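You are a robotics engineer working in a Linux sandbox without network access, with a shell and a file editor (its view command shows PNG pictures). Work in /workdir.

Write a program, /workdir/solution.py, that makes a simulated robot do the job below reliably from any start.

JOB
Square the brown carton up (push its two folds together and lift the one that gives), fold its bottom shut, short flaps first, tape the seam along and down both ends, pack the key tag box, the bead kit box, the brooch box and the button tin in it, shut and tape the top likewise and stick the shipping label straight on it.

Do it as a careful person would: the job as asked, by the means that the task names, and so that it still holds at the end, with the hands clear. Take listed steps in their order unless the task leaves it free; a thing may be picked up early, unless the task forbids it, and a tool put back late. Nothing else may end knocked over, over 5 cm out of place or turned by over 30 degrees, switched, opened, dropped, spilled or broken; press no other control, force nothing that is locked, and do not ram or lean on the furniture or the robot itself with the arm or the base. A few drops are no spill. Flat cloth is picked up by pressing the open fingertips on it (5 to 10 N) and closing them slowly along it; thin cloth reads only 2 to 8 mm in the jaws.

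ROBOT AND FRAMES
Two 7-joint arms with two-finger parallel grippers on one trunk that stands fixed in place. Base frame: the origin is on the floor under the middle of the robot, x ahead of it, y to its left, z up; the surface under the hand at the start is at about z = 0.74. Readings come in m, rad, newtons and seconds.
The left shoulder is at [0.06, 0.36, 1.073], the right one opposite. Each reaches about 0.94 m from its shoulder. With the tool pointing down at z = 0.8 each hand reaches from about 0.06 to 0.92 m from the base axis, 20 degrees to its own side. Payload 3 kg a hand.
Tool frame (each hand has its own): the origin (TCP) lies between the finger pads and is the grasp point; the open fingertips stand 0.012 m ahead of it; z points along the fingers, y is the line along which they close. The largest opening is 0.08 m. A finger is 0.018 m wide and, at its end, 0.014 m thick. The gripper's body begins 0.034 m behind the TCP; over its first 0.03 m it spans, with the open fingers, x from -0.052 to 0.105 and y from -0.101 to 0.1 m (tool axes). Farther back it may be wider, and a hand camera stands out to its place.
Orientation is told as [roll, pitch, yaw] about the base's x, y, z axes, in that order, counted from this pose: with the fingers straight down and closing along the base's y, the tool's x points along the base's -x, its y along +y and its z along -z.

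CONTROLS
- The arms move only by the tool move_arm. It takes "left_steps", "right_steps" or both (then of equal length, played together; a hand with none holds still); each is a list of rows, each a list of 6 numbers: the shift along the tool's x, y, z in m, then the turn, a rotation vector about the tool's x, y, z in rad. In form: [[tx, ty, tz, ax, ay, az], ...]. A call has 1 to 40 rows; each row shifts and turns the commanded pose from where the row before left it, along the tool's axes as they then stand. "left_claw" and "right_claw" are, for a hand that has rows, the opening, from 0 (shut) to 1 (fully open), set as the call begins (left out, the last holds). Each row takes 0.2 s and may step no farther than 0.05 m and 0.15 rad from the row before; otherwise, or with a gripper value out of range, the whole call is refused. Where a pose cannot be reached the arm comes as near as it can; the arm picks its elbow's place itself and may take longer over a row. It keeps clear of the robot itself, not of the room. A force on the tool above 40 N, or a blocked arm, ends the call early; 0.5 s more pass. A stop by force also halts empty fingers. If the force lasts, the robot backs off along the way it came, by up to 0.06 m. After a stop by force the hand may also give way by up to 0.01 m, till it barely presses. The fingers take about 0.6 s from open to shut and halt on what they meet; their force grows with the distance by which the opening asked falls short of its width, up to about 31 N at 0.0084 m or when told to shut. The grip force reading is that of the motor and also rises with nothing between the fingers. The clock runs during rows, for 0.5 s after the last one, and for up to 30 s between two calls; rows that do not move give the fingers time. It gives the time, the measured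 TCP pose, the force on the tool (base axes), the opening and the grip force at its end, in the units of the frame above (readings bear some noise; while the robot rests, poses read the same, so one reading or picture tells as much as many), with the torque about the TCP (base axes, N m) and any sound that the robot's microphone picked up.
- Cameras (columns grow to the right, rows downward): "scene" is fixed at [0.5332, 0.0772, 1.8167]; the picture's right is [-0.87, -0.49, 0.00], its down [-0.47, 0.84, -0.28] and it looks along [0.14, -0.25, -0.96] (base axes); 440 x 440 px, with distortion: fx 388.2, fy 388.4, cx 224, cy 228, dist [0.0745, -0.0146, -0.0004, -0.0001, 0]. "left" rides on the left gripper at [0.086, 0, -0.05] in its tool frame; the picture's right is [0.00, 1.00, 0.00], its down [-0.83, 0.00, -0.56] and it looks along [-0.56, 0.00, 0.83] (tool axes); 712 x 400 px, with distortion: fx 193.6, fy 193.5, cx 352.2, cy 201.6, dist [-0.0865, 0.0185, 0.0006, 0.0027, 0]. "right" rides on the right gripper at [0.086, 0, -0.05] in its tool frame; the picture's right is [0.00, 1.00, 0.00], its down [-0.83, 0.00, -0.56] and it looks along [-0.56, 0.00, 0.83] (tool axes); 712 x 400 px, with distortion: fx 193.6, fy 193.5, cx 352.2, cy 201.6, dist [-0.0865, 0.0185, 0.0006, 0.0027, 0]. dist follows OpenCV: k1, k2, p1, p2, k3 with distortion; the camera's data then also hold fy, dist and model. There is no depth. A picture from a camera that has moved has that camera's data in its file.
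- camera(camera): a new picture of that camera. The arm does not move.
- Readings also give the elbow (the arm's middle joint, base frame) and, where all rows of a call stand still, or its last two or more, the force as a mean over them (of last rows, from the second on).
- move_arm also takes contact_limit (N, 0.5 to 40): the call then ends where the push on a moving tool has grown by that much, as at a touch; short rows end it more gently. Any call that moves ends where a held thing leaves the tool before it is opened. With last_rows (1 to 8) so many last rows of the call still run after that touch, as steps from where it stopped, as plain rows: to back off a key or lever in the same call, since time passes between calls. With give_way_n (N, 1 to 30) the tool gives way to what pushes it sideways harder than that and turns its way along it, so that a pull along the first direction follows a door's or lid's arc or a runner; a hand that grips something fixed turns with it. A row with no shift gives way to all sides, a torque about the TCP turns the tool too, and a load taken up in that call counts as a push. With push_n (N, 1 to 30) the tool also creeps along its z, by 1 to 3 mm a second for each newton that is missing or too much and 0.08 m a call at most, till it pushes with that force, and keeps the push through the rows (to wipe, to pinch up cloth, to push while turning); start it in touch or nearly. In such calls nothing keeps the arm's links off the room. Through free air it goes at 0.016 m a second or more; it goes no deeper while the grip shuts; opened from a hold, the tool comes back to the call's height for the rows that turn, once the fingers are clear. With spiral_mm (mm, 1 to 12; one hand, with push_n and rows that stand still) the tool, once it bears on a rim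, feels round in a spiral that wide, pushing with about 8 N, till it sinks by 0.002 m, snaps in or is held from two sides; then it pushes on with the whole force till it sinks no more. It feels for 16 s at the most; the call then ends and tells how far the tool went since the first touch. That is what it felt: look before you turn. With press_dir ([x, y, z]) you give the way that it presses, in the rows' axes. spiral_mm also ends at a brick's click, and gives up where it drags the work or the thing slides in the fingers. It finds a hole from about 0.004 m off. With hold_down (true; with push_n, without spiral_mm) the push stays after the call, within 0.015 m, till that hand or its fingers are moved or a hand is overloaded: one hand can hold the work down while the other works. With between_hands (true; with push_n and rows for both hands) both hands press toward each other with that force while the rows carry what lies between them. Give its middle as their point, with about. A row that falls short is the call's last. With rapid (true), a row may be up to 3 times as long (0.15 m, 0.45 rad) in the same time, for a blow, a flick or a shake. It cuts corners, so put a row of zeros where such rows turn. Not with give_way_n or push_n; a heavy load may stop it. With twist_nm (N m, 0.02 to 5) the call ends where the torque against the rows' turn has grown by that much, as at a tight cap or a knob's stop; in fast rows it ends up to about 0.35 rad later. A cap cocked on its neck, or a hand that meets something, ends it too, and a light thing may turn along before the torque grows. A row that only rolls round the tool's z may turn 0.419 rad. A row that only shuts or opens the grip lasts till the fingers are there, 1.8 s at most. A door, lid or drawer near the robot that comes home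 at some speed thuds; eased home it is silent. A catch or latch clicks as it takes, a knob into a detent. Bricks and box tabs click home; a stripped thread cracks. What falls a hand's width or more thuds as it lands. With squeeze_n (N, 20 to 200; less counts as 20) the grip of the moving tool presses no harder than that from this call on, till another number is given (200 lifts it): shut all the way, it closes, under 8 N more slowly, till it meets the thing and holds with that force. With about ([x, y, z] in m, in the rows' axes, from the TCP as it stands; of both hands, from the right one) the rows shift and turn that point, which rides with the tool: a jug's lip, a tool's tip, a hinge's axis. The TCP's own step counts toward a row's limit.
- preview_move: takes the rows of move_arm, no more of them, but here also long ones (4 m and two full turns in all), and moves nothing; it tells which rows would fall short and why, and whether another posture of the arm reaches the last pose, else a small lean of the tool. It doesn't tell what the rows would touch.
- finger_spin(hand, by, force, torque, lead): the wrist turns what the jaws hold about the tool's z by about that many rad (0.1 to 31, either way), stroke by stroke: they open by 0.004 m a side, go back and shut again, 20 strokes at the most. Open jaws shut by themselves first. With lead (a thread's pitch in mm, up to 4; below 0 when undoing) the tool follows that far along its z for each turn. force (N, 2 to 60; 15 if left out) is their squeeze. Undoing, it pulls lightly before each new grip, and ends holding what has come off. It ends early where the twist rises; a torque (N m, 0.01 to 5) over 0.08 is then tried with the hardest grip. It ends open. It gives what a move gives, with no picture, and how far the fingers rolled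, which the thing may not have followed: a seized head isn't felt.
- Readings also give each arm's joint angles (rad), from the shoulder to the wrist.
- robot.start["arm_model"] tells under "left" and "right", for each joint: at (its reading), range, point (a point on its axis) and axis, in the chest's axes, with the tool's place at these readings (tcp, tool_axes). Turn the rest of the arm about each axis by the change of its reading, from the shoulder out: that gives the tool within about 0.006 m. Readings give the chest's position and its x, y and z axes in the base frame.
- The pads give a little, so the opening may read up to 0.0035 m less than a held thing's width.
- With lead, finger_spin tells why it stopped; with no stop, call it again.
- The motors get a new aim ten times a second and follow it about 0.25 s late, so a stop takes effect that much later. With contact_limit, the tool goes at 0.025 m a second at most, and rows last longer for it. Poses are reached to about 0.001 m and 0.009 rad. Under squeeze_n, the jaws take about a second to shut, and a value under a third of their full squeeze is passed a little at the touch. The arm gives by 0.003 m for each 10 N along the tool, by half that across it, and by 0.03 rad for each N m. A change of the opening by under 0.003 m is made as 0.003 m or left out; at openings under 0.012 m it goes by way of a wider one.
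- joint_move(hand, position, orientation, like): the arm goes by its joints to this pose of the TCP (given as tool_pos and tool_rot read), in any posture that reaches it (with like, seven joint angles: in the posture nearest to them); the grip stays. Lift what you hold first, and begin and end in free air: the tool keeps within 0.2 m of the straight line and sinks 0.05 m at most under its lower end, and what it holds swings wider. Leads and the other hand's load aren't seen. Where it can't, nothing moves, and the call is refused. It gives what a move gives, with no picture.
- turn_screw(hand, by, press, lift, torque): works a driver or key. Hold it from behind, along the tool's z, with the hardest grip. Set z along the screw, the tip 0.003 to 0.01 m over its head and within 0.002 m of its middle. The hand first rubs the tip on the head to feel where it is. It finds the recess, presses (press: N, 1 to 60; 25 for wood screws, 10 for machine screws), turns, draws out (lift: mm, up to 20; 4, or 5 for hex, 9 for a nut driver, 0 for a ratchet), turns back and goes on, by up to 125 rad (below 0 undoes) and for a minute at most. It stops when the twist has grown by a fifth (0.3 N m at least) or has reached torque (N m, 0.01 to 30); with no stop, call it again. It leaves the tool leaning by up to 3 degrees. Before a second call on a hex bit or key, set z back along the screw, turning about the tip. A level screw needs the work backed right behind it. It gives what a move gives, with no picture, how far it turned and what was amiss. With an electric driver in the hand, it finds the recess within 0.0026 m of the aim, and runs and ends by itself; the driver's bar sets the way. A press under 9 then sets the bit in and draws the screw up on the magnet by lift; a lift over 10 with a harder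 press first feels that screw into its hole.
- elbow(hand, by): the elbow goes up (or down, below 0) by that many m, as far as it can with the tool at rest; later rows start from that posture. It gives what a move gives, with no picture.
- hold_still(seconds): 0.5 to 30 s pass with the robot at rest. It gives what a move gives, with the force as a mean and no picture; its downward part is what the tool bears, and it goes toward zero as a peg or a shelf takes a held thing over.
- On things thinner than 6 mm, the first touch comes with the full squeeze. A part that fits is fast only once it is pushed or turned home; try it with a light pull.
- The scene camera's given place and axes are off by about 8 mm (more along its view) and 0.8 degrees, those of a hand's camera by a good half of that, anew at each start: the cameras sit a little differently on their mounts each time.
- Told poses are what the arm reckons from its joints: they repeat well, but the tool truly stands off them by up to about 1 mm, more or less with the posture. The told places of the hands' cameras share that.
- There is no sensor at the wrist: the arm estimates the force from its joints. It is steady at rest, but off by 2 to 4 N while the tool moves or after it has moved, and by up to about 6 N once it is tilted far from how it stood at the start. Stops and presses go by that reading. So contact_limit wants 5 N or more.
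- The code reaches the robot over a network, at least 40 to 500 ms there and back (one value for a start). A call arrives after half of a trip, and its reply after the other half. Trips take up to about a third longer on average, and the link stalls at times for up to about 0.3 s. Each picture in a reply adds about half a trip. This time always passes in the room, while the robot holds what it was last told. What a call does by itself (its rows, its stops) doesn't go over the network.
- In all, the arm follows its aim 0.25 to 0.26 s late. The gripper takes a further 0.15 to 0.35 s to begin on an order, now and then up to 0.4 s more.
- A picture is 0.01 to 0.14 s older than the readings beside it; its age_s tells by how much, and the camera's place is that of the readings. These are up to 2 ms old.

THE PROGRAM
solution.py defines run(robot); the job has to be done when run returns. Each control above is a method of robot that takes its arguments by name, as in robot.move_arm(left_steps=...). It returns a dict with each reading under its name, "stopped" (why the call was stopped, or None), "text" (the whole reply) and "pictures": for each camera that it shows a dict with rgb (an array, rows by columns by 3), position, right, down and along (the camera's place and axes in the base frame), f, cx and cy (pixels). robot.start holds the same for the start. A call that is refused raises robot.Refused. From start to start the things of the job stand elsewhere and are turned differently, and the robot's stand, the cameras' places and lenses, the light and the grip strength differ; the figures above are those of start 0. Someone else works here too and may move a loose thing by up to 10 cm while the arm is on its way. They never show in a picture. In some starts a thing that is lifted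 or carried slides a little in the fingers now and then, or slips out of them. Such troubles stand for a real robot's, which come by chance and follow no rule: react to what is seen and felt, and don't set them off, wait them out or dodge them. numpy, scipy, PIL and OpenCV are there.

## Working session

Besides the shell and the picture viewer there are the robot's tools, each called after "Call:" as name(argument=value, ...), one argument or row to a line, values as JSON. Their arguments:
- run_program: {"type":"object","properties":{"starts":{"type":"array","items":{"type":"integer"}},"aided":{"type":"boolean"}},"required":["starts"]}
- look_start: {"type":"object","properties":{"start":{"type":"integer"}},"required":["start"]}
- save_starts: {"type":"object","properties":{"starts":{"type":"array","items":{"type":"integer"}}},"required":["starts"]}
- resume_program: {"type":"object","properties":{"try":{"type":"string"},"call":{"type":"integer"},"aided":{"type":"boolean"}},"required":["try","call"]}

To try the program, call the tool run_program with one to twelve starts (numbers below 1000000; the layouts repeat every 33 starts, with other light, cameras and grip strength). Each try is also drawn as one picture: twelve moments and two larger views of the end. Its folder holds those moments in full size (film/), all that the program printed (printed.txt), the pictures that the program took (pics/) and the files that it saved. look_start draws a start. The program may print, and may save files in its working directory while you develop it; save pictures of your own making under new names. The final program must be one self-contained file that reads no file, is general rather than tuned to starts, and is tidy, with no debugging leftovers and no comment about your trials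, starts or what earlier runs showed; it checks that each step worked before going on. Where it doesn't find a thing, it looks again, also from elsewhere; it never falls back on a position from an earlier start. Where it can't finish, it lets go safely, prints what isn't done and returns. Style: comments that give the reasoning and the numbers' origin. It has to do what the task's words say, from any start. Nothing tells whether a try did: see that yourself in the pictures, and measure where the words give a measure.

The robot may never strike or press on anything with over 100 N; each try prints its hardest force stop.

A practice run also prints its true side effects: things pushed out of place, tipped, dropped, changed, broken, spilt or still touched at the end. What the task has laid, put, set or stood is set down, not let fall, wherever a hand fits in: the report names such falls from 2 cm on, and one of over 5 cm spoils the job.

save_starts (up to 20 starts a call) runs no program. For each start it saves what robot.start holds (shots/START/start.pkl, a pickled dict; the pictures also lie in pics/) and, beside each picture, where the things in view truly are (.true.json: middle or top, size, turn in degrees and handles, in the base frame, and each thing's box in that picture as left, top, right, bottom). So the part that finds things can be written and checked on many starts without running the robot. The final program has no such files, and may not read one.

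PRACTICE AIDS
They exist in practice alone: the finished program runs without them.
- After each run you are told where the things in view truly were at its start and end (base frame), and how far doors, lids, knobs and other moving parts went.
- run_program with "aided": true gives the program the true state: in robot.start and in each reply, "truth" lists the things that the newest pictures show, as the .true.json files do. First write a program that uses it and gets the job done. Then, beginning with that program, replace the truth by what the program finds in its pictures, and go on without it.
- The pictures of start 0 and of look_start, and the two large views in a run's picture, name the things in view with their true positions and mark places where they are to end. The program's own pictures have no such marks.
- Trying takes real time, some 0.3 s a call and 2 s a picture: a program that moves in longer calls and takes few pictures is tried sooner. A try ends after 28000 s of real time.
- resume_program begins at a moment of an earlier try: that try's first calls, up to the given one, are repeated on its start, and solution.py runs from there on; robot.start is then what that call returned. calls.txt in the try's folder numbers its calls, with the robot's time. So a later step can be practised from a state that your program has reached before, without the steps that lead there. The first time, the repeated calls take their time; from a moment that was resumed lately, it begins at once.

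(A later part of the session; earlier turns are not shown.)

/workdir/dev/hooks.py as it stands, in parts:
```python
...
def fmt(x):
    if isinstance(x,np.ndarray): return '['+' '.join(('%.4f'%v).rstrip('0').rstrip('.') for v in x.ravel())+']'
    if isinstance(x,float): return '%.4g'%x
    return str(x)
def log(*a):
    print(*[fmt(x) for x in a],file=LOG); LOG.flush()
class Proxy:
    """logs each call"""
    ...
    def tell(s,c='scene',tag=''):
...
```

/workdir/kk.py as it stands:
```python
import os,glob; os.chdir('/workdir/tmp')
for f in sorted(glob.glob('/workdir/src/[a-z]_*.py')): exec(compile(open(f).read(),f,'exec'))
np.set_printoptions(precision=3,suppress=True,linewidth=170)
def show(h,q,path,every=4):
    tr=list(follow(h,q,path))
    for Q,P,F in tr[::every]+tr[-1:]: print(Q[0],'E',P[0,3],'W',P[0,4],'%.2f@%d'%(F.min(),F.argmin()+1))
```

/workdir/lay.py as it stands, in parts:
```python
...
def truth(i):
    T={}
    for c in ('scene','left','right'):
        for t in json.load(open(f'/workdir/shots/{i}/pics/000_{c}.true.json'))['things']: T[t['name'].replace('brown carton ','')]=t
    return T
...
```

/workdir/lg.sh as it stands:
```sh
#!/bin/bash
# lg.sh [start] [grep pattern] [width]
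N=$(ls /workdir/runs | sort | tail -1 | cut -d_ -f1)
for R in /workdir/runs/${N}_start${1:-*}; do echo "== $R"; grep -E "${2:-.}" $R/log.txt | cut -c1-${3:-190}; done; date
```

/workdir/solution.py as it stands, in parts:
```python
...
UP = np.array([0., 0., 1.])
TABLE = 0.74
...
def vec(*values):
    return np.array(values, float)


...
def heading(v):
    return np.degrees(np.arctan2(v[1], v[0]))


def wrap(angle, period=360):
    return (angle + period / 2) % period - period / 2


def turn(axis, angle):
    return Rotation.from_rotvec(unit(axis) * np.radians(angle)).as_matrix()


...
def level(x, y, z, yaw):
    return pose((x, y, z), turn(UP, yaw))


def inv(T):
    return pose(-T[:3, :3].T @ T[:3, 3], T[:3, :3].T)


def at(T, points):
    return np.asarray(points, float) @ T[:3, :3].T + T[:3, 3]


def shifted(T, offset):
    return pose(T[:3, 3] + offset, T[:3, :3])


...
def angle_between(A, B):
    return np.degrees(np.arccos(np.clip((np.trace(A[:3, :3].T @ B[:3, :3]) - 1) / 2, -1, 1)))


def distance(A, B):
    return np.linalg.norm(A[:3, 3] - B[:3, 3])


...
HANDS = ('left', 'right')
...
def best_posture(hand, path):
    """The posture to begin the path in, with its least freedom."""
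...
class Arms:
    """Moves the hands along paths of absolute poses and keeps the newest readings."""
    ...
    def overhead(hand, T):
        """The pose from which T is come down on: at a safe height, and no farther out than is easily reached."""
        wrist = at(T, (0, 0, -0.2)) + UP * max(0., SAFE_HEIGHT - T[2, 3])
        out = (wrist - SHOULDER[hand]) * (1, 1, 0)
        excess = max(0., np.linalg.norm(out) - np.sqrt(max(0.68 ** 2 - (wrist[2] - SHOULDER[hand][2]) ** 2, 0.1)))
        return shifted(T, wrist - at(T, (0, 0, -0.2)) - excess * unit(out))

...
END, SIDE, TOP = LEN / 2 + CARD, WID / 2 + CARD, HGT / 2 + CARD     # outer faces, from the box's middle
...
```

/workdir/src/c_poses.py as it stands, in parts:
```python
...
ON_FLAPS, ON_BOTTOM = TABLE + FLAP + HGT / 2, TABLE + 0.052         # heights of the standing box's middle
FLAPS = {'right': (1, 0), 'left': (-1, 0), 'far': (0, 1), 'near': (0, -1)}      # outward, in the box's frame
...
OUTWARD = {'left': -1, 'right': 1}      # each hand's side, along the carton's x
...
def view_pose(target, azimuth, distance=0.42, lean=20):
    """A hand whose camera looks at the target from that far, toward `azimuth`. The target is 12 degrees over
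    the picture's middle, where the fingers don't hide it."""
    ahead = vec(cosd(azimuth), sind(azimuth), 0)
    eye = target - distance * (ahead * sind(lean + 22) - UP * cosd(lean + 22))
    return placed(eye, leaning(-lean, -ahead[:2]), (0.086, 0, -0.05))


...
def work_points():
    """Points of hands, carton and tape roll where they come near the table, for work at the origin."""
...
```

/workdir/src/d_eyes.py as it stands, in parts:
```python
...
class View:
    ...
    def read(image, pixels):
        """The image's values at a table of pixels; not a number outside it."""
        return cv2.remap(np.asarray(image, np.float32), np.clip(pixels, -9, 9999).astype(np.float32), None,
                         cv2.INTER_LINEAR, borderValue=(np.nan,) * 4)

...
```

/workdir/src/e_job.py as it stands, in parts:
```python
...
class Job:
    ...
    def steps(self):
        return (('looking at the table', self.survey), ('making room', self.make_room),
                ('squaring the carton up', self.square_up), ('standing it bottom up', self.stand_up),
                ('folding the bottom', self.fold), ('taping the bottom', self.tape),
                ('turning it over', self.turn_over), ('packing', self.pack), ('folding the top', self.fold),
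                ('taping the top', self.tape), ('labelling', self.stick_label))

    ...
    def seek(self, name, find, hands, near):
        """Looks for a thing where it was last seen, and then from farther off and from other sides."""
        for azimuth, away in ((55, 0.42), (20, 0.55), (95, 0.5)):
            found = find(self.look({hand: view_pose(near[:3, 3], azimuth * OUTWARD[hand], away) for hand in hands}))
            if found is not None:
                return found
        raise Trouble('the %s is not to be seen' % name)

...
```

```bash
cd /workdir && cat > dev/drive.py <<'EOF'
import base64, zlib, traceback, sys
P=None; RECORD=[]; SUP=[0]; USE_TRUTH=True
def _wrapfit():
    global fit
    f=fit
    def g(*a,**k):
        r=f(*a,**k); SUP[0]=r[1]; return r
    fit=g
_wrapfit()
_picture=Job.picture
def picture(self,hand):
    v=_picture(self,hand); v.n=P.n; v.truth={n:P.truth[n] for n in P.fresh}; return v
Job.picture=picture
def seen_truth(views):
    T={}
    for v in views: T.update(getattr(v,'truth',{}))
    return T
def record(name,views,args,res):
    RECORD.append(dict(name=name,pics=[(getattr(v,'n',0),v.hand) for v in views],mounts={h:m.copy() for h,m in views[0].mounts.items()},tables={v.hand:v.table for v in views},args=args,res=res,truth=seen_truth(views)))
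    pickle.dump(RECORD,open('record.pkl','wb'))
def errtext(F,c,yaw,per):
    if F is None: return 'NONE s%.2f'%SUP[0]
    return 'e %.1f %.1f %.1f s%.2f'%(*(1000*(F[:2,3]-np.array(c[:2]))),wrap(heading(F[:3,0])-yaw,per),SUP[0])
def rigid(fname,truthof):
    f=globals()[fname]
    def g(views,table,*a,**k):
        F=f(views,table,*a,**k); t=truthof(seen_truth(views),*a); record(fname,views,(a,k),F)
        log('  SEE#%d'%P.n,fname[5:],*a,'at',None if F is None else np.round(np.r_[F[:2,3],heading(F[:3,0])],3),errtext(F,*t) if t else 's%.2f'%SUP[0])
        return F
    globals()[fname]=g
def t_flat(T):
    if 'brown carton' in T: t=T['brown carton']; return at(level(*t['centre'],t['yaw']),(0.075,0,0)),t['yaw'],360
def t_named(n,add=0,per=360):
    return lambda T:(T[n]['centre'],T[n]['yaw']+add,per) if n in T else None
rigid('find_flat',t_flat); rigid('find_gun',t_named('red tape gun')); rigid('find_label',t_named('shipping label',90))
rigid('find_good',lambda T,n:t_named(n,90*('brooch' in n),180 if 'tin' not in n else 1e-3)(T))
def t_box(T,guess):
    c={n:np.array(T[n]['centre']) for n in ('brown carton','back wall','left wall','right wall') if n in T}
    if 'brown carton' in c and 'back wall' in c: m=(c['brown carton']+c['back wall'])/2
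    elif 'left wall' in c and 'right wall' in c: m=(c['left wall']+c['right wall'])/2
    else: return None
    u=np.array(T['back wall']['pivot'])-c['back wall'] if 'back wall' in T else turn(UP,T['brown carton']['yaw'])[:,0] if 'brown carton' in T else c['right wall']-c['left wall']
    g=heading(guess[:3,0]); B=level(*m,g+wrap(heading(u)-g,180)); fl={}
    for n,t in T.items():
        if n.endswith('flap'):
            p=at(inv(B),t['pivot'])
            if p[2]>0.03: fl[max(FLAPS,key=lambda f:np.dot(FLAPS[f],p[:2]/(END,SIDE)))]=t['now']
    walls=[T[n]['now'] for n in ('left wall','back wall','right wall') if n in T]
    return B,[fl.get(f,np.nan) for f in FLAPS],walls
_find_carton=find_carton
def find_carton(views,frame_of,guess,upper,lower):
    res=_find_carton(views,frame_of,guess,upper,lower); t=t_box(seen_truth(views),guess); lying=frame_of(guess,0)[2,2]<0.5
    record('find_carton',views,(lying,guess,np.array(upper),lower),res)
    out='NONE s%.2f'%SUP[0] if res is None else 'at %s skew %.0f flaps %s'%(fmt(np.round(np.r_[res[0][:2,3],heading(res[0][:3,0])],3)),res[1],fmt(np.round(res[2])))
    if t:
        B,fl,walls=t; out+=' '+errtext(None if res is None else res[0],B[:3,3],heading(B[:3,0]),180)+' true z%.3f %s walls %s'%(B[2,3],fmt(np.round(fl)),fmt(np.round(walls)))
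        if USE_TRUTH:
            good=level(*B[:2,3],guess[2,3],heading(B[:3,0]))
            if res is None or distance(res[0],good)>0.004 or angle_between(res[0],good)>3: out+=' USED TRUTH'; res=(good,0,np.array(upper,float))
            if not lying: res=(res[0],res[1],np.where(np.isfinite(fl),fl,upper))
    elif res is not None: out+=' s%.2f'%SUP[0]
    log('  SEE#%d'%P.n,'tube' if lying else 'box',out)
    return res
def save_state(job,k):
    d={n:v for n,v in job.__dict__.items() if n not in ('robot','arms','first_views')}
    pickle.dump(dict(job=d,tables=[v.table for v in job.first_views],aim=job.arms.aim,now={k:v for k,v in job.arms.now.items() if k not in('pictures','truth')},n=P.n,step=k),open('state_%02d.pkl'%k,'wb'))
def run(robot):
    global P
    S=pickle.loads(zlib.decompress(base64.b64decode(STATE))) if STATE else None
    P=Proxy(robot,S['n'] if S else 0)
    if S:
        job=Job.__new__(Job); job.__dict__.update(S['job']); job.robot=P; P.start=S['now']; job.arms=Arms(P); job.arms.aim=S['aim']
        job.first_views=[type('V',(),dict(table=t)) for t in S['tables']]
    else: job=Job(P)
    for k,(name,step) in enumerate(job.steps()):
        if S and k<S['step'] or k>LAST: continue
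        save_state(job,k); log('STEP',k,name,'call',P.n,'t%.0f'%job.arms.now['time_s'],'site',job.site)
        try: step()
        except Exception as e:
            log('FAILED',name,repr(e)[:200],' < '.join('%s:%d'%(f.name,f.lineno) for f in traceback.extract_tb(e.__traceback__)[::-1][:5])); print('FAILED',name,repr(e)[:150])
            for c in ('scene','left','right'): P.tell(c)
            return
        if k==0: log('  mounts',*[np.round(m*(1e3,1e3,1e3,57.3,57.3,57.3),2) for m in job.mounts.values()],'front %.3f back %.3f'%(job.front,job.back))
    save_state(job,min(k,LAST)+1); log('DONE t%.0f'%job.arms.now['time_s'])
EOF
cat > mk.sh <<'EOF'
#!/bin/bash
# mk.sh [last step] [run_dir step] [extra dev file]: builds a development solution.py
cd /workdir
python3 - "$@" <<'PY'
import sys,glob,base64,zlib,pickle,ast
a=sys.argv[1:]; last=int(a[0]) if a else 99; state=''
if len(a)>2:
    f=glob.glob('runs/%s*/state_%02d.pkl'%(a[1],int(a[2])))[0]; raw=open(f,'rb').read(); state=base64.b64encode(zlib.compress(raw)).decode()
    print('resume',f.split('/')[1],'call',pickle.loads(raw)['n'])
s=''.join(open(f).read() for f in sorted(glob.glob('src/*.py'))+['dev/hooks.py','dev/drive.py']+a[3:])+'LAST=%d\nSTATE=%r\n'%(last,state)
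ast.parse(s); open('solution.py','w').write(s)
PY
EOF
./mk.sh 1 && python3 - <<'EOF'
exec(open('/workdir/kk.py').read())
import time
t=time.time(); w=work_points(); print(w.shape); low=w[w[:,2]<0.83]; print(low.min(0),low.max(0)); low=w[w[:,2]<0.8]; print(low.min(0),low.max(0))
for h in HANDS:
  for y,az in ((0.3,0),(0.05,50),(0,100)):
    T=view_pose(vec(0.65,-0.15-y*OUTWARD[h],TABLE),az*OUTWARD[h],0.46); print(h,T[:3,3],'%.2f'%best_posture(h,[Arms.overhead(h,T),T])[1])
  for z,az,d in ((0.886,55,.42),(0.815,55,.42),(0.886,20,.55),(0.886,95,.5)):
    T=view_pose(vec(0.62,-0.11,z),az*OUTWARD[h],d); print(h,T[:3,3],'%.2f'%best_posture(h,[Arms.overhead(h,T),T])[1])
  T=shifted(view_pose(vec(0.62,-0.11,ON_FLAPS),55*OUTWARD[h]),(-0.08,-0.28*OUTWARD[h],0)); print('rest',T[:3,3],best_posture(h,[T,T])[1])
EOF
```

```text
(3576, 3)
[-0.246 -0.404  0.739] [0.21  0.408 0.829]
[-0.149 -0.265  0.739] [0.21  0.29  0.799]
left [0.44  0.15  1.064] 0.48
left [0.515 0.061 1.064] 0.77
left [0.686 0.057 1.064] 0.89
left [0.515 0.04  1.181] 0.94
left [0.515 0.04  1.11 ] 0.85
left [ 0.366 -0.018  1.277] 0.38
left [0.641 0.126 1.24 ] 0.85
rest [0.435 0.32  1.16 ] 0.5082226502542924
right [ 0.44  -0.45   1.064] 0.32
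right [ 0.515 -0.361  1.064] 0.56
right [ 0.686 -0.357  1.064] 0.91
right [ 0.515 -0.26   1.181] 0.75
right [ 0.515 -0.26   1.11 ] 0.64
right [ 0.366 -0.202  1.277] 0.68
right [ 0.641 -0.346  1.24 ] 0.92
rest [ 0.435 -0.54   1.16 ] 0.7054573298518889
```

```bash
cd /workdir && sed -i 's/((55, 0.42), (20, 0.55), (95, 0.5))/((55, 0.42), (40, 0.56), (95, 0.5))/' src/e_job.py && ./mk.sh 3
```

```text
(no output)
```

Call:
run_program(
  starts=[0,9,4,13],
  aided=true,
)

```text
start 0: the program ran to its end; ended at 87 s after 46 calls; force stops 0; side effects: none; picture: runs/093_start0/film.png
truly, at the start (base frame, m): brown carton middle [0.649, -0.188, 0.742], turned -71.0 degrees; key tag box middle [0.736, 0.196, 0.754], turned 87.0 degrees; brown carton inside top [0.607, -0.202, 0.818], turned -71.0 degrees; bead kit box middle [0.615, -0.005, 0.757], turned 81.0 degrees; brooch box middle [0.767, 0.011, 0.756], turned -52.0 degrees; button tin middle [0.624, 0.091, 0.754], turned 59.0 degrees; shipping label middle [0.886, 0.009, 0.815], turned -65.0 degrees; brown carton left bottom flap middle [0.557, -0.182, 0.748], turned to 0.0 degrees (shut 90.0, open 0.0); brown carton front bottom flap middle [0.565, -0.216, 0.742], turned to 0.0 degrees (shut 90.0, open 0.0); brown carton back bottom flap middle [0.613, -0.358, 0.751], turned to 0.0 degrees (shut 90.0, open 0.0); brown carton left wall middle [0.637, -0.154, 0.748], turned to 2.0 degrees (shut 90.0, open 0.0); brown carton back wall middle [0.697, -0.329, 0.751], turned to 178.0 degrees (shut 90.0, open 0.0); brown carton left top flap middle [0.718, -0.127, 0.748], turned to 0.0 degrees (shut 90.0, open 0.0); brown carton front top flap middle [0.733, -0.159, 0.742], turned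 to 0.0 degrees (shut 90.0, open 0.0); brown carton back top flap middle [0.781, -0.301, 0.751], turned to 0.0 degrees (shut 90.0, open 0.0); label feeder middle [0.91, 0.02, 0.777], turned -65.0 degrees
truly, at the end (base frame, m): brown carton middle [0.649, -0.188, 0.742], turned -71.0 degrees; key tag box middle [0.736, 0.196, 0.754], turned 87.0 degrees; brown carton inside top [0.607, -0.202, 0.818], turned -71.0 degrees; bead kit box middle [0.615, -0.005, 0.757], turned 81.0 degrees; brooch box middle [0.767, 0.011, 0.756], turned -52.0 degrees; button tin middle [0.624, 0.091, 0.754], turned 59.0 degrees; shipping label middle [0.886, 0.009, 0.815], turned -65.0 degrees
truly, parts that move: brown carton left bottom flap turns from 90 (shut) to 0 (open) degrees: 0 at the start, 0 to 0 on the way, 0 at the end; brown carton front bottom flap turns from 90 (shut) to 0 (open) degrees: 0 at the start, 0 to 0 on the way, 0 at the end; brown carton back bottom flap turns from 90 (shut) to 0 (open) degrees: 0 at the start, 0 to 0 on the way, 0 at the end; brown carton left wall turns from 90 (shut) to 0 (open) degrees: 2 at the start, 2 to 2 on the way, 2 at the end; brown carton back wall turns from 90 (shut) to 0 (open) degrees: 178 at the start, 178 to 178 on the way, 178 at the end; brown carton left top flap turns from 90 (shut) to 0 (open) degrees: 0 at the start, 0 to 0 on the way, 0 at the end; brown carton front top flap turns from 90 (shut) to 0 (open) degrees: 0 at the start, 0 to 0 on the way, 0 at the end; brown carton back top flap turns from 90 (shut) to 0 (open) degrees: 0 at the start, 0 to 0 on the way, 0 at the end
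FAILED making room Trouble('the button tin does not stay in place')

start 9: the program ran to its end; ended at 107 s after 55 calls; force stops 0; side effects: none; picture: runs/093_start9/film.png
truly, at the start (base frame, m): brown carton middle [0.622, -0.173, 0.742], turned 17.0 degrees; key tag box middle [0.607, 0.346, 0.754], turned -96.0 degrees; brown carton inside top [0.635, -0.215, 0.818], turned 17.0 degrees; bead kit box middle [0.54, 0.166, 0.757], turned 138.0 degrees; brooch box middle [0.694, 0.132, 0.756], turned 110.0 degrees; button tin middle [0.498, -0.017, 0.754], turned 19.0 degrees; shipping label middle [0.781, 0.131, 0.815], turned -94.0 degrees; brown carton left wall middle [0.589, -0.183, 0.748], turned to 2.0 degrees (shut 90.0, open 0.0); brown carton left bottom flap middle [0.613, -0.264, 0.748], turned to 0.0 degrees (shut 90.0, open 0.0); brown carton left top flap middle [0.564, -0.101, 0.748], turned to 0.0 degrees (shut 90.0, open 0.0); brown carton front bottom flap middle [0.648, -0.258, 0.742], turned to 0.0 degrees (shut 90.0, open 0.0); brown carton front top flap middle [0.597, -0.088, 0.742], turned to 0.0 degrees (shut 90.0, open 0.0); label feeder middle [0.807, 0.129, 0.777], turned -94.0 degrees; brown carton back top flap middle [0.741, -0.045, 0.751], turned to 0.0 degrees (shut 90.0, open 0.0); brown carton back wall middle [0.766, -0.13, 0.751], turned to 178.0 degrees (shut 90.0, open 0.0); red tape gun middle [0.641, -0.468, 0.769], turned 16.0 degrees
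truly, at the end (base frame, m): key tag box middle [0.607, 0.346, 0.754], turned -96.0 degrees; brown carton inside top [0.635, -0.215, 0.818], turned 17.0 degrees; bead kit box middle [0.54, 0.166, 0.757], turned 138.0 degrees; brooch box middle [0.694, 0.132, 0.756], turned 110.0 degrees; button tin middle [0.482, 0.28, 0.754], turned 22.0 degrees; shipping label middle [0.781, 0.131, 0.815], turned -94.0 degrees
truly, parts that move: brown carton left wall turns from 90 (shut) to 0 (open) degrees: 2 at the start, 2 to 2 on the way, 2 at the end; brown carton left bottom flap turns from 90 (shut) to 0 (open) degrees: 0 at the start, 0 to 0 on the way, 0 at the end; brown carton left top flap turns from 90 (shut) to 0 (open) degrees: 0 at the start, 0 to 0 on the way, 0 at the end; brown carton front bottom flap turns from 90 (shut) to 0 (open) degrees: 0 at the start, 0 to 0 on the way, 0 at the end; brown carton front top flap turns from 90 (shut) to 0 (open) degrees: 0 at the start, 0 to 0 on the way, 0 at the end; brown carton back top flap turns from 90 (shut) to 0 (open) degrees: 0 at the start, 0 to 0 on the way, 0 at the end; brown carton back wall turns from 90 (shut) to 0 (open) degrees: 178 at the start, 178 to 178 on the way, 178 at the end; brown carton right top flap turns from 90 (shut) to 0 (open) degrees: -0 at the start, -0 to -0 on the way, -0 at the end
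FAILED making room Trouble('the bead kit box does not stay in place')

start 4: the program ran to its end; ended at 78 s after 40 calls; force stops 0; side effects: none; picture: runs/093_start4/film.png
truly, at the start (base frame, m): brown carton middle [0.578, -0.154, 0.742], turned -99.0 degrees; key tag box middle [0.502, 0.026, 0.754], turned -16.0 degrees; brown carton inside top [0.533, -0.147, 0.818], turned -99.0 degrees; bead kit box middle [0.46, 0.125, 0.757], turned -90.0 degrees; brooch box middle [0.652, 0.025, 0.756], turned 80.0 degrees; button tin middle [0.568, 0.123, 0.754], turned 123.0 degrees; shipping label middle [0.746, 0.017, 0.815], turned -105.0 degrees; brown carton back wall middle [0.554, -0.302, 0.751], turned to 178.0 degrees (shut 90.0, open 0.0); brown carton back top flap middle [0.642, -0.316, 0.751], turned to 0.0 degrees (shut 90.0, open 0.0); brown carton back bottom flap middle [0.467, -0.288, 0.751], turned to 0.0 degrees (shut 90.0, open 0.0); brown carton front top flap middle [0.665, -0.168, 0.742], turned to 0.0 degrees (shut 90.0, open 0.0); brown carton left wall middle [0.583, -0.119, 0.748], turned to 2.0 degrees (shut 90.0, open 0.0); brown carton front bottom flap middle [0.49, -0.14, 0.742], turned to 0.0 degrees (shut 90.0, open 0.0); brown carton left top flap middle [0.667, -0.132, 0.748], turned to 0.0 degrees (shut 90.0, open 0.0); label feeder middle [0.771, 0.01, 0.777], turned -105.0 degrees; red tape gun middle [0.596, -0.574, 0.769], turned 10.0 degrees
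truly, at the end (base frame, m): brown carton middle [0.578, -0.154, 0.742], turned -99.0 degrees; key tag box middle [0.502, 0.026, 0.754], turned -16.0 degrees; brown carton inside top [0.533, -0.147, 0.818], turned -99.0 degrees; bead kit box middle [0.46, 0.125, 0.757], turned -90.0 degrees; brooch box middle [0.652, 0.025, 0.756], turned 80.0 degrees; button tin middle [0.568, 0.123, 0.754], turned 123.0 degrees; shipping label middle [0.746, 0.017, 0.815], turned -105.0 degrees; red tape gun middle [0.596, -0.574, 0.769], turned 10.0 degrees; brown carton right top flap middle [0.633, -0.35, 0.744], turned to -0.0 degrees (shut 90.0, open 0.0); brown carton back top flap middle [0.642, -0.316, 0.751], turned to 0.0 degrees (shut 90.0, open 0.0); label feeder middle [0.771, 0.01, 0.777], turned -105.0 degrees; brown carton right wall middle [0.549, -0.337, 0.744], turned to 2.0 degrees (shut 90.0, open 0.0); brown carton back wall middle [0.554, -0.302, 0.751], turned to 178.0 degrees (shut 90.0, open 0.0); brown carton back bottom flap middle [0.467, -0.288, 0.751], turned to 0.0 degrees (shut 90.0, open 0.0); leaflet middle [0.923, -0.301, 0.873], turned -85.0 degrees
truly, parts that move: brown carton back wall turns from 90 (shut) to 0 (open) degrees: 178 at the start, 178 to 178 on the way, 178 at the end; brown carton back top flap turns from 90 (shut) to 0 (open) degrees: 0 at the start, 0 to 0 on the way, 0 at the end; brown carton back bottom flap turns from 90 (shut) to 0 (open) degrees: 0 at the start, 0 to 0 on the way, 0 at the end; brown carton front top flap turns from 90 (shut) to 0 (open) degrees: 0 at the start, 0 to 0 on the way, 0 at the end; brown carton left wall turns from 90 (shut) to 0 (open) degrees: 2 at the start, 2 to 2 on the way, 2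 at the end; brown carton front bottom flap turns from 90 (shut) to 0 (open) degrees: 0 at the start, 0 to 0 on the way, 0 at the end; brown carton left top flap turns from 90 (shut) to 0 (open) degrees: 0 at the start, 0 to 0 on the way, 0 at the end; brown carton left bottom flap turns from 90 (shut) to 0 (open) degrees: 0 at the start, 0 to 0 on the way, 0 at the end
FAILED looking at the table Trouble('not to be seen: label')

start 13: the program ran to its end; ended at 100 s after 48 calls; force stops 0; side effects: none; picture: runs/093_start13/film.png
truly, at the start (base frame, m): brown carton middle [0.625, -0.175, 0.742], turned -90.0 degrees; key tag box middle [0.713, 0.14, 0.754], turned -6.0 degrees; brown carton inside top [0.58, -0.175, 0.818], turned -90.0 degrees; bead kit box middle [0.518, -0.006, 0.757], turned 67.0 degrees; brooch box middle [0.457, 0.146, 0.756], turned 78.0 degrees; button tin middle [0.597, 0.182, 0.754], turned 148.0 degrees; shipping label middle [0.76, 0.04, 0.815], turned -90.0 degrees; brown carton back wall middle [0.625, -0.325, 0.751], turned to 178.0 degrees (shut 90.0, open 0.0); brown carton back top flap middle [0.714, -0.325, 0.751], turned to 0.0 degrees (shut 90.0, open 0.0); brown carton back bottom flap middle [0.536, -0.325, 0.751], turned to 0.0 degrees (shut 90.0, open 0.0); brown carton right wall middle [0.625, -0.36, 0.744], turned to 2.0 degrees (shut 90.0, open 0.0); brown carton left wall middle [0.625, -0.14, 0.748], turned to 2.0 degrees (shut 90.0, open 0.0); brown carton front top flap middle [0.714, -0.175, 0.742], turned to 0.0 degrees (shut 90.0, open 0.0); brown carton front bottom flap middle [0.536, -0.175, 0.742], turned to 0.0 degrees (shut 90.0, open 0.0); brown carton left top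 flap middle [0.71, -0.14, 0.748], turned to 0.0 degrees (shut 90.0, open 0.0); brown carton right bottom flap middle [0.54, -0.36, 0.744], turned to -0.0 degrees (shut 90.0, open 0.0)
truly, at the end (base frame, m): brown carton middle [0.625, -0.175, 0.742], turned -90.0 degrees; key tag box middle [0.713, 0.14, 0.754], turned -6.0 degrees; brown carton inside top [0.58, -0.175, 0.818], turned -90.0 degrees; bead kit box middle [0.518, -0.006, 0.757], turned 67.0 degrees; brooch box middle [0.457, 0.146, 0.756], turned 78.0 degrees; button tin middle [0.597, 0.182, 0.754], turned 148.0 degrees; shipping label middle [0.76, 0.04, 0.815], turned -90.0 degrees
truly, parts that move: brown carton back wall turns from 90 (shut) to 0 (open) degrees: 178 at the start, 178 to 178 on the way, 178 at the end; brown carton back top flap turns from 90 (shut) to 0 (open) degrees: 0 at the start, 0 to 0 on the way, 0 at the end; brown carton back bottom flap turns from 90 (shut) to 0 (open) degrees: 0 at the start, 0 to 0 on the way, 0 at the end; brown carton right wall turns from 90 (shut) to 0 (open) degrees: 2 at the start, 2 to 2 on the way, 2 at the end; brown carton left wall turns from 90 (shut) to 0 (open) degrees: 2 at the start, 2 to 2 on the way, 2 at the end; brown carton front top flap turns from 90 (shut) to 0 (open) degrees: 0 at the start, 0 to 0 on the way, 0 at the end; brown carton front bottom flap turns from 90 (shut) to 0 (open) degrees: 0 at the start, 0 to 0 on the way, 0 at the end; brown carton left top flap turns from 90 (shut) to 0 (open) degrees: 0 at the start, 0 to 0 on the way, 0 at the end
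FAILED making room Trouble('the button tin does not stay in place')
```

```bash
cd /workdir && ./lg.sh "" "STEP|SEE|FAIL|DONE|mounts|>>|REFUSED" 170
```

```text
== /workdir/runs/093_start0
STEP 0 looking at the table call 0 t0 site [0.62 -0.11]
  SEE#18 flat at [0.674 -0.259 -70.645] e 0.9 -0.4 0.4 s0.76
  SEE#18 good bead kit box at [0.616 -0.005 81.141] e 1.3 0.1 0.1 s0.67
  SEE#18 good brooch box at [0.769 0.012 38.208] e 2.0 1.3 0.2 s0.81
  SEE#18 good key tag box at [0.738 0.197 86.766] e 1.9 1.0 -0.2 s0.87
  SEE#18 good button tin at [0.625 0.092 -2.602] e 1.1 1.0 -0.0 s0.89
  SEE#18 gun at [0.768 -0.566 -2.497] e 1.4 -0.5 1.5 s0.68
  SEE#18 label at [0.887 0.009 24.508] e 0.6 0.5 -0.5 s0.70
  mounts [-1.45 -0.68 0.72 -0.34 0.1 -0.19] [-3.64 -1.89 -4.37 0.17 0.45 -0.01] front 0.525 back 1.034
STEP 1 making room call 18 t23 site [0.62 -0.11]
  SEE#22 good button tin at None NONE s0.44
  SEE#25 good button tin at [0.625 0.092 -0.156] e 1.2 0.8 0.0 s1.00
  SEE#28 good button tin at None NONE s0.42
  SEE#31 good button tin at [0.625 0.092 -0.26] e 1.0 0.9 -0.0 s1.00
  SEE#34 good button tin at None NONE s0.42
  SEE#37 good button tin at [0.626 0.091 -0.125] e 1.7 0.5 -0.0 s1.00
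  SEE#40 good button tin at None NONE s0.44
  SEE#43 good button tin at [0.625 0.093 -0.164] e 0.6 2.1 0.0 s1.00
FAILED making room Trouble('the button tin does not stay in place') approach:893 < pick:1047 < put_aside:1076 < make_room:972 < run:1505
== /workdir/runs/093_start13
STEP 0 looking at the table call 0 t0 site [0.62 -0.11]
  SEE#18 flat at [0.624 -0.251 -89.976] e -1.0 -0.7 0.0 s0.73
  SEE#18 good bead kit box at [0.517 -0.004 67.968] e -0.9 2.2 1.0 s0.49
  SEE#18 good brooch box at [0.458 0.145 -11.058] e 0.7 -0.6 0.9 s0.57
  SEE#18 good key tag box at [0.714 0.138 -5.937] e 0.7 -2.2 0.1 s0.46
  SEE#18 good button tin at [0.596 0.18 5.236] e -0.5 -2.1 -0.0 s0.64
  SEE#18 gun at [0.639 -0.557 11.556] e 0.0 -0.6 1.6 s0.63
  SEE#18 label at [0.76 0.04 -0.223] e -0.4 -0.1 -0.2 s0.52
  mounts [5.57 -1.23 -6.83 -0.33 0.28 0.29] [1.37 -1.04 3.21 -0.57 0.01 0.38] front 0.425 back 0.945
STEP 1 making room call 18 t29 site [0.62 -0.11]
  SEE#23 good button tin at None NONE s0.42
  SEE#26 good button tin at [0.596 0.183 0.039] e -0.6 0.9 0.0 s1.00
  SEE#30 good button tin at None NONE s0.42
  SEE#33 good button tin at [0.596 0.183 0.106] e -1.2 0.9 -0.0 s1.00
  SEE#36 good button tin at None NONE s0.35
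  SEE#39 good button tin at [0.596 0.183 0.018] e -1.2 1.0 -0.0 s1.00
  SEE#42 good button tin at None NONE s0.44
  SEE#45 good button tin at [0.596 0.183 0.005] e -0.9 1.0 -0.0 s1.00
FAILED making room Trouble('the button tin does not stay in place') approach:893 < pick:1047 < put_aside:1076 < make_room:972 < run:1505
== /workdir/runs/093_start4
STEP 0 looking at the table call 0 t0 site [0.62 -0.11]
  SEE#18 flat at [0.566 -0.227 -98.513] e -0.0 1.2 0.5 s0.75
  SEE#18 good bead kit box at [0.461 0.127 90.382] e 1.3 2.2 0.4 s0.58
  SEE#18 good brooch box at [0.654 0.025 -9.193] e 1.9 -0.2 0.8 s0.55
  SEE#18 good key tag box at [0.502 0.028 -16.727] e 0.4 1.5 -0.7 s0.43
  SEE#18 good button tin at [0.57 0.124 0.237] e 1.7 0.9 -0.0 s0.58
  SEE#18 gun at [0.597 -0.573 10.792] e 1.2 0.9 0.8 s0.69
  SEE#18 label at None NONE s0.10
  SEE#37 flat at [0.566 -0.227 -98.468] e -0.0 1.2 0.5 s0.80
  SEE#37 good bead kit box at [0.461 0.126 -89.634] e 1.3 0.8 0.4 s0.62
  SEE#37 good brooch box at [0.653 0.025 -9.327] e 1.5 -0.4 0.7 s0.65
  SEE#37 good key tag box at [0.502 0.027 -16.333] e 0.1 0.8 -0.3 s0.51
  SEE#37 good button tin at [0.569 0.123 0.256] e 1.2 0.5 -0.0 s0.64
  SEE#37 gun at [0.596 -0.572 10.621] e -0.4 2.0 0.6 s0.68
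  SEE#37 label at None NONE s0.11
FAILED looking at the table Trouble('not to be seen: label') survey:939 < run:1505
== /workdir/runs/093_start9
STEP 0 looking at the table call 0 t0 site [0.62 -0.11]
  SEE#18 flat at [0.696 -0.151 16.147] e 1.8 0.4 -0.9 s0.83
  SEE#18 good bead kit box at [0.542 0.169 -41.892] e 1.7 3.4 0.1 s0.91
  SEE#18 good brooch box at [0.698 0.135 20.764] e 4.0 3.0 0.8 s0.78
  SEE#18 good key tag box at [0.609 0.352 84.403] e 2.1 5.5 0.4 s0.90
  SEE#18 good button tin at [0.499 -0.016 -2] e 0.9 1.1 -0.0 s0.94
  SEE#18 gun at [0.639 -0.468 16.398] e -2.2 0.4 0.4 s0.63
  SEE#18 label at [0.783 0.134 -4.417] e 2.4 2.7 -0.4 s0.75
  mounts [4.43 -0.59 1.37 0.08 -0.05 0.24] [1.03 1.99 0.66 0.23 -0.12 0.26] front 0.425 back 0.974
STEP 1 making room call 18 t29 site [0.62 -0.11]
  SEE#23 good button tin at [0.501 -0.014 -1.373] e 2.7 2.6 0.0 s0.58
  SEE#36 good bead kit box at [0.524 0.185 -42.35] e -16.2 18.9 -0.3 s0.43
  SEE#39 good bead kit box at None NONE s0.37
  SEE#42 good bead kit box at [0.543 0.166 -41.275] e 3.0 0.0 0.7 s1.00
  SEE#46 good bead kit box at [0.524 0.184 -42.034] e -16.3 18.5 -0.0 s0.44
  SEE#49 good bead kit box at None NONE s0.36
  SEE#52 good bead kit box at [0.543 0.166 -41.549] e 2.8 0.3 0.5 s1.00
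FAILED making room Trouble('the bead kit box does not stay in place') approach:893 < pick:1047 < put_aside:1076 < make_room:972 < run:1505
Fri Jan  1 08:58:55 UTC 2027
```

```bash
cd /workdir && wc -l src/*.py dev/*.py && cat mk.sh lg.sh && cat src/a_geom.py
```

```text
   126 src/a_geom.py
   201 src/b_arm.py
   220 src/c_poses.py
   281 src/d_eyes.py
   558 src/e_job.py
    24 dev/aik.py
    23 dev/cam.py
   160 dev/core.py
    84 dev/drive.py
    17 dev/e1.py
    23 dev/e10.py
    26 dev/e11.py
    18 dev/e12.py
    19 dev/e13.py
    13 dev/e14.py
    21 dev/e15.py
    27 dev/e16.py
    21 dev/e17.py
     9 dev/e18.py
    21 dev/e19.py
    36 dev/e2.py
    13 dev/e20.py
    16 dev/e21.py
    15 dev/e22.py
     9 dev/e23.py
    19 dev/e24.py
     8 dev/e25.py
     8 dev/e26.py
    32 dev/e3.py
    28 dev/e4.py
    36 dev/e5.py
    16 dev/e6.py
    34 dev/e7.py
    17 dev/e8.py
    42 dev/e9.py
    41 dev/hooks.py
    27 dev/kin.py
    36 dev/lib0.py
   249 dev/ph.py
    57 dev/plan.py
    40 dev/x1.py
    40 dev/x2.py
     8 dev/x3.py
    34 dev/x4.py
    28 dev/x5.py
     8 dev/x6.py
    16 dev/x7.py
    15 dev/x8.py
  2820 total
#!/bin/bash
# mk.sh [last step] [run_dir step] [extra dev file]: builds a development solution.py
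cd /workdir
python3 - "$@" <<'PY'
import sys,glob,base64,zlib,pickle,ast
a=sys.argv[1:]; last=int(a[0]) if a else 99; state=''
if len(a)>2:
    f=glob.glob('runs/%s*/state_%02d.pkl'%(a[1],int(a[2])))[0]; raw=open(f,'rb').read(); state=base64.b64encode(zlib.compress(raw)).decode()
    print('resume',f.split('/')[1],'call',pickle.loads(raw)['n'])
s=''.join(open(f).read() for f in sorted(glob.glob('src/*.py'))+['dev/hooks.py','dev/drive.py']+a[3:])+'LAST=%d\nSTATE=%r\n'%(last,state)
ast.parse(s); open('solution.py','w').write(s)
PY
#!/bin/bash
# lg.sh [start] [grep pattern] [width]
N=$(ls /workdir/runs | sort | tail -1 | cut -d_ -f1)
for R in /workdir/runs/${N}_start${1:-*}; do echo "== $R"; grep -E "${2:-.}" $R/log.txt | cut -c1-${3:-190}; done; date
import cv2
import numpy as np
from scipy import ndimage, optimize
from scipy.spatial.transform import Rotation

# ---------------------------------------------------------------- geometry
# Poses are 4 x 4 matrices, lengths are in metres and angles in degrees unless said otherwise.

UP = np.array([0., 0., 1.])
TABLE = 0.74


class Trouble(Exception):
    """A step did not work and cannot be made good."""


class Slipped(Trouble):
    """What a hand held has left it."""


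def vec(*values):
    return np.array(values, float)


def unit(v):
    return np.asarray(v, float) / np.linalg.norm(v)


def sind(angle):
    return np.sin(np.radians(angle))


def cosd(angle):
    return np.cos(np.radians(angle))


def heading(v):
    return np.degrees(np.arctan2(v[1], v[0]))


def wrap(angle, period=360):
    return (angle + period / 2) % period - period / 2


def turn(axis, angle):
    return Rotation.from_rotvec(unit(axis) * np.radians(angle)).as_matrix()


def pose(place=(0, 0, 0), rotation=np.eye(3)):
    T = np.eye(4)
    T[:3, :3], T[:3, 3] = rotation, place
    return T


def level(x, y, z, yaw):
    return pose((x, y, z), turn(UP, yaw))


def inv(T):
    return pose(-T[:3, :3].T @ T[:3, 3], T[:3, :3].T)


def at(T, points):
    return np.asarray(points, float) @ T[:3, :3].T + T[:3, 3]


def shifted(T, offset):
    return pose(T[:3, 3] + offset, T[:3, :3])


def raised(T, height):
    return shifted(T, UP * height)


def backed(T, distance):
    """The tool pose T drawn back along its fingers."""
    return T @ pose((0, 0, -distance))


def axes(z, x):
    """The rotation with that z axis whose x axis lies as near to x as it can."""
    z = unit(z)
    x = unit(np.asarray(x, float) - np.dot(x, z) * z)
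    return np.column_stack([x, np.cross(z, x), z])


def placed(point, rotation, local):
    """The pose with that rotation which brings its own point `local` to `point`."""
    return pose(np.asarray(point, float) - rotation @ np.asarray(local, float), rotation)


def about(point, axis, angle):
    return placed(point, turn(axis, angle), point)


def angle_between(A, B):
    return np.degrees(np.arccos(np.clip((np.trace(A[:3, :3].T @ B[:3, :3]) - 1) / 2, -1, 1)))


def distance(A, B):
    return np.linalg.norm(A[:3, 3] - B[:3, 3])


def blend(A, B, share):
    spin = Rotation.from_matrix(A[:3, :3].T @ B[:3, :3]).as_rotvec()
    return pose(A[:3, 3] + share * (B[:3, 3] - A[:3, 3]),
                A[:3, :3] @ Rotation.from_rotvec(spin * share).as_matrix())


def pieces(A, B, step, spin):
    return max(1, int(np.ceil(max(distance(A, B) / step, angle_between(A, B) / spin) - 1e-3)))


def densify(path, step=0.02, spin=4):
    dense = [path[0]]
    for A, B in zip(path, path[1:]):
        n = pieces(A, B, step, spin)
        dense += [blend(A, B, (i + 1) / n) for i in range(n)]
    return dense


def sweep(first, last, step):
    """Values from first to last, both included, no farther apart than step."""
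    return np.linspace(first, last, max(1, int(np.ceil(abs(last - first) / step - 1e-6))) + 1)
```

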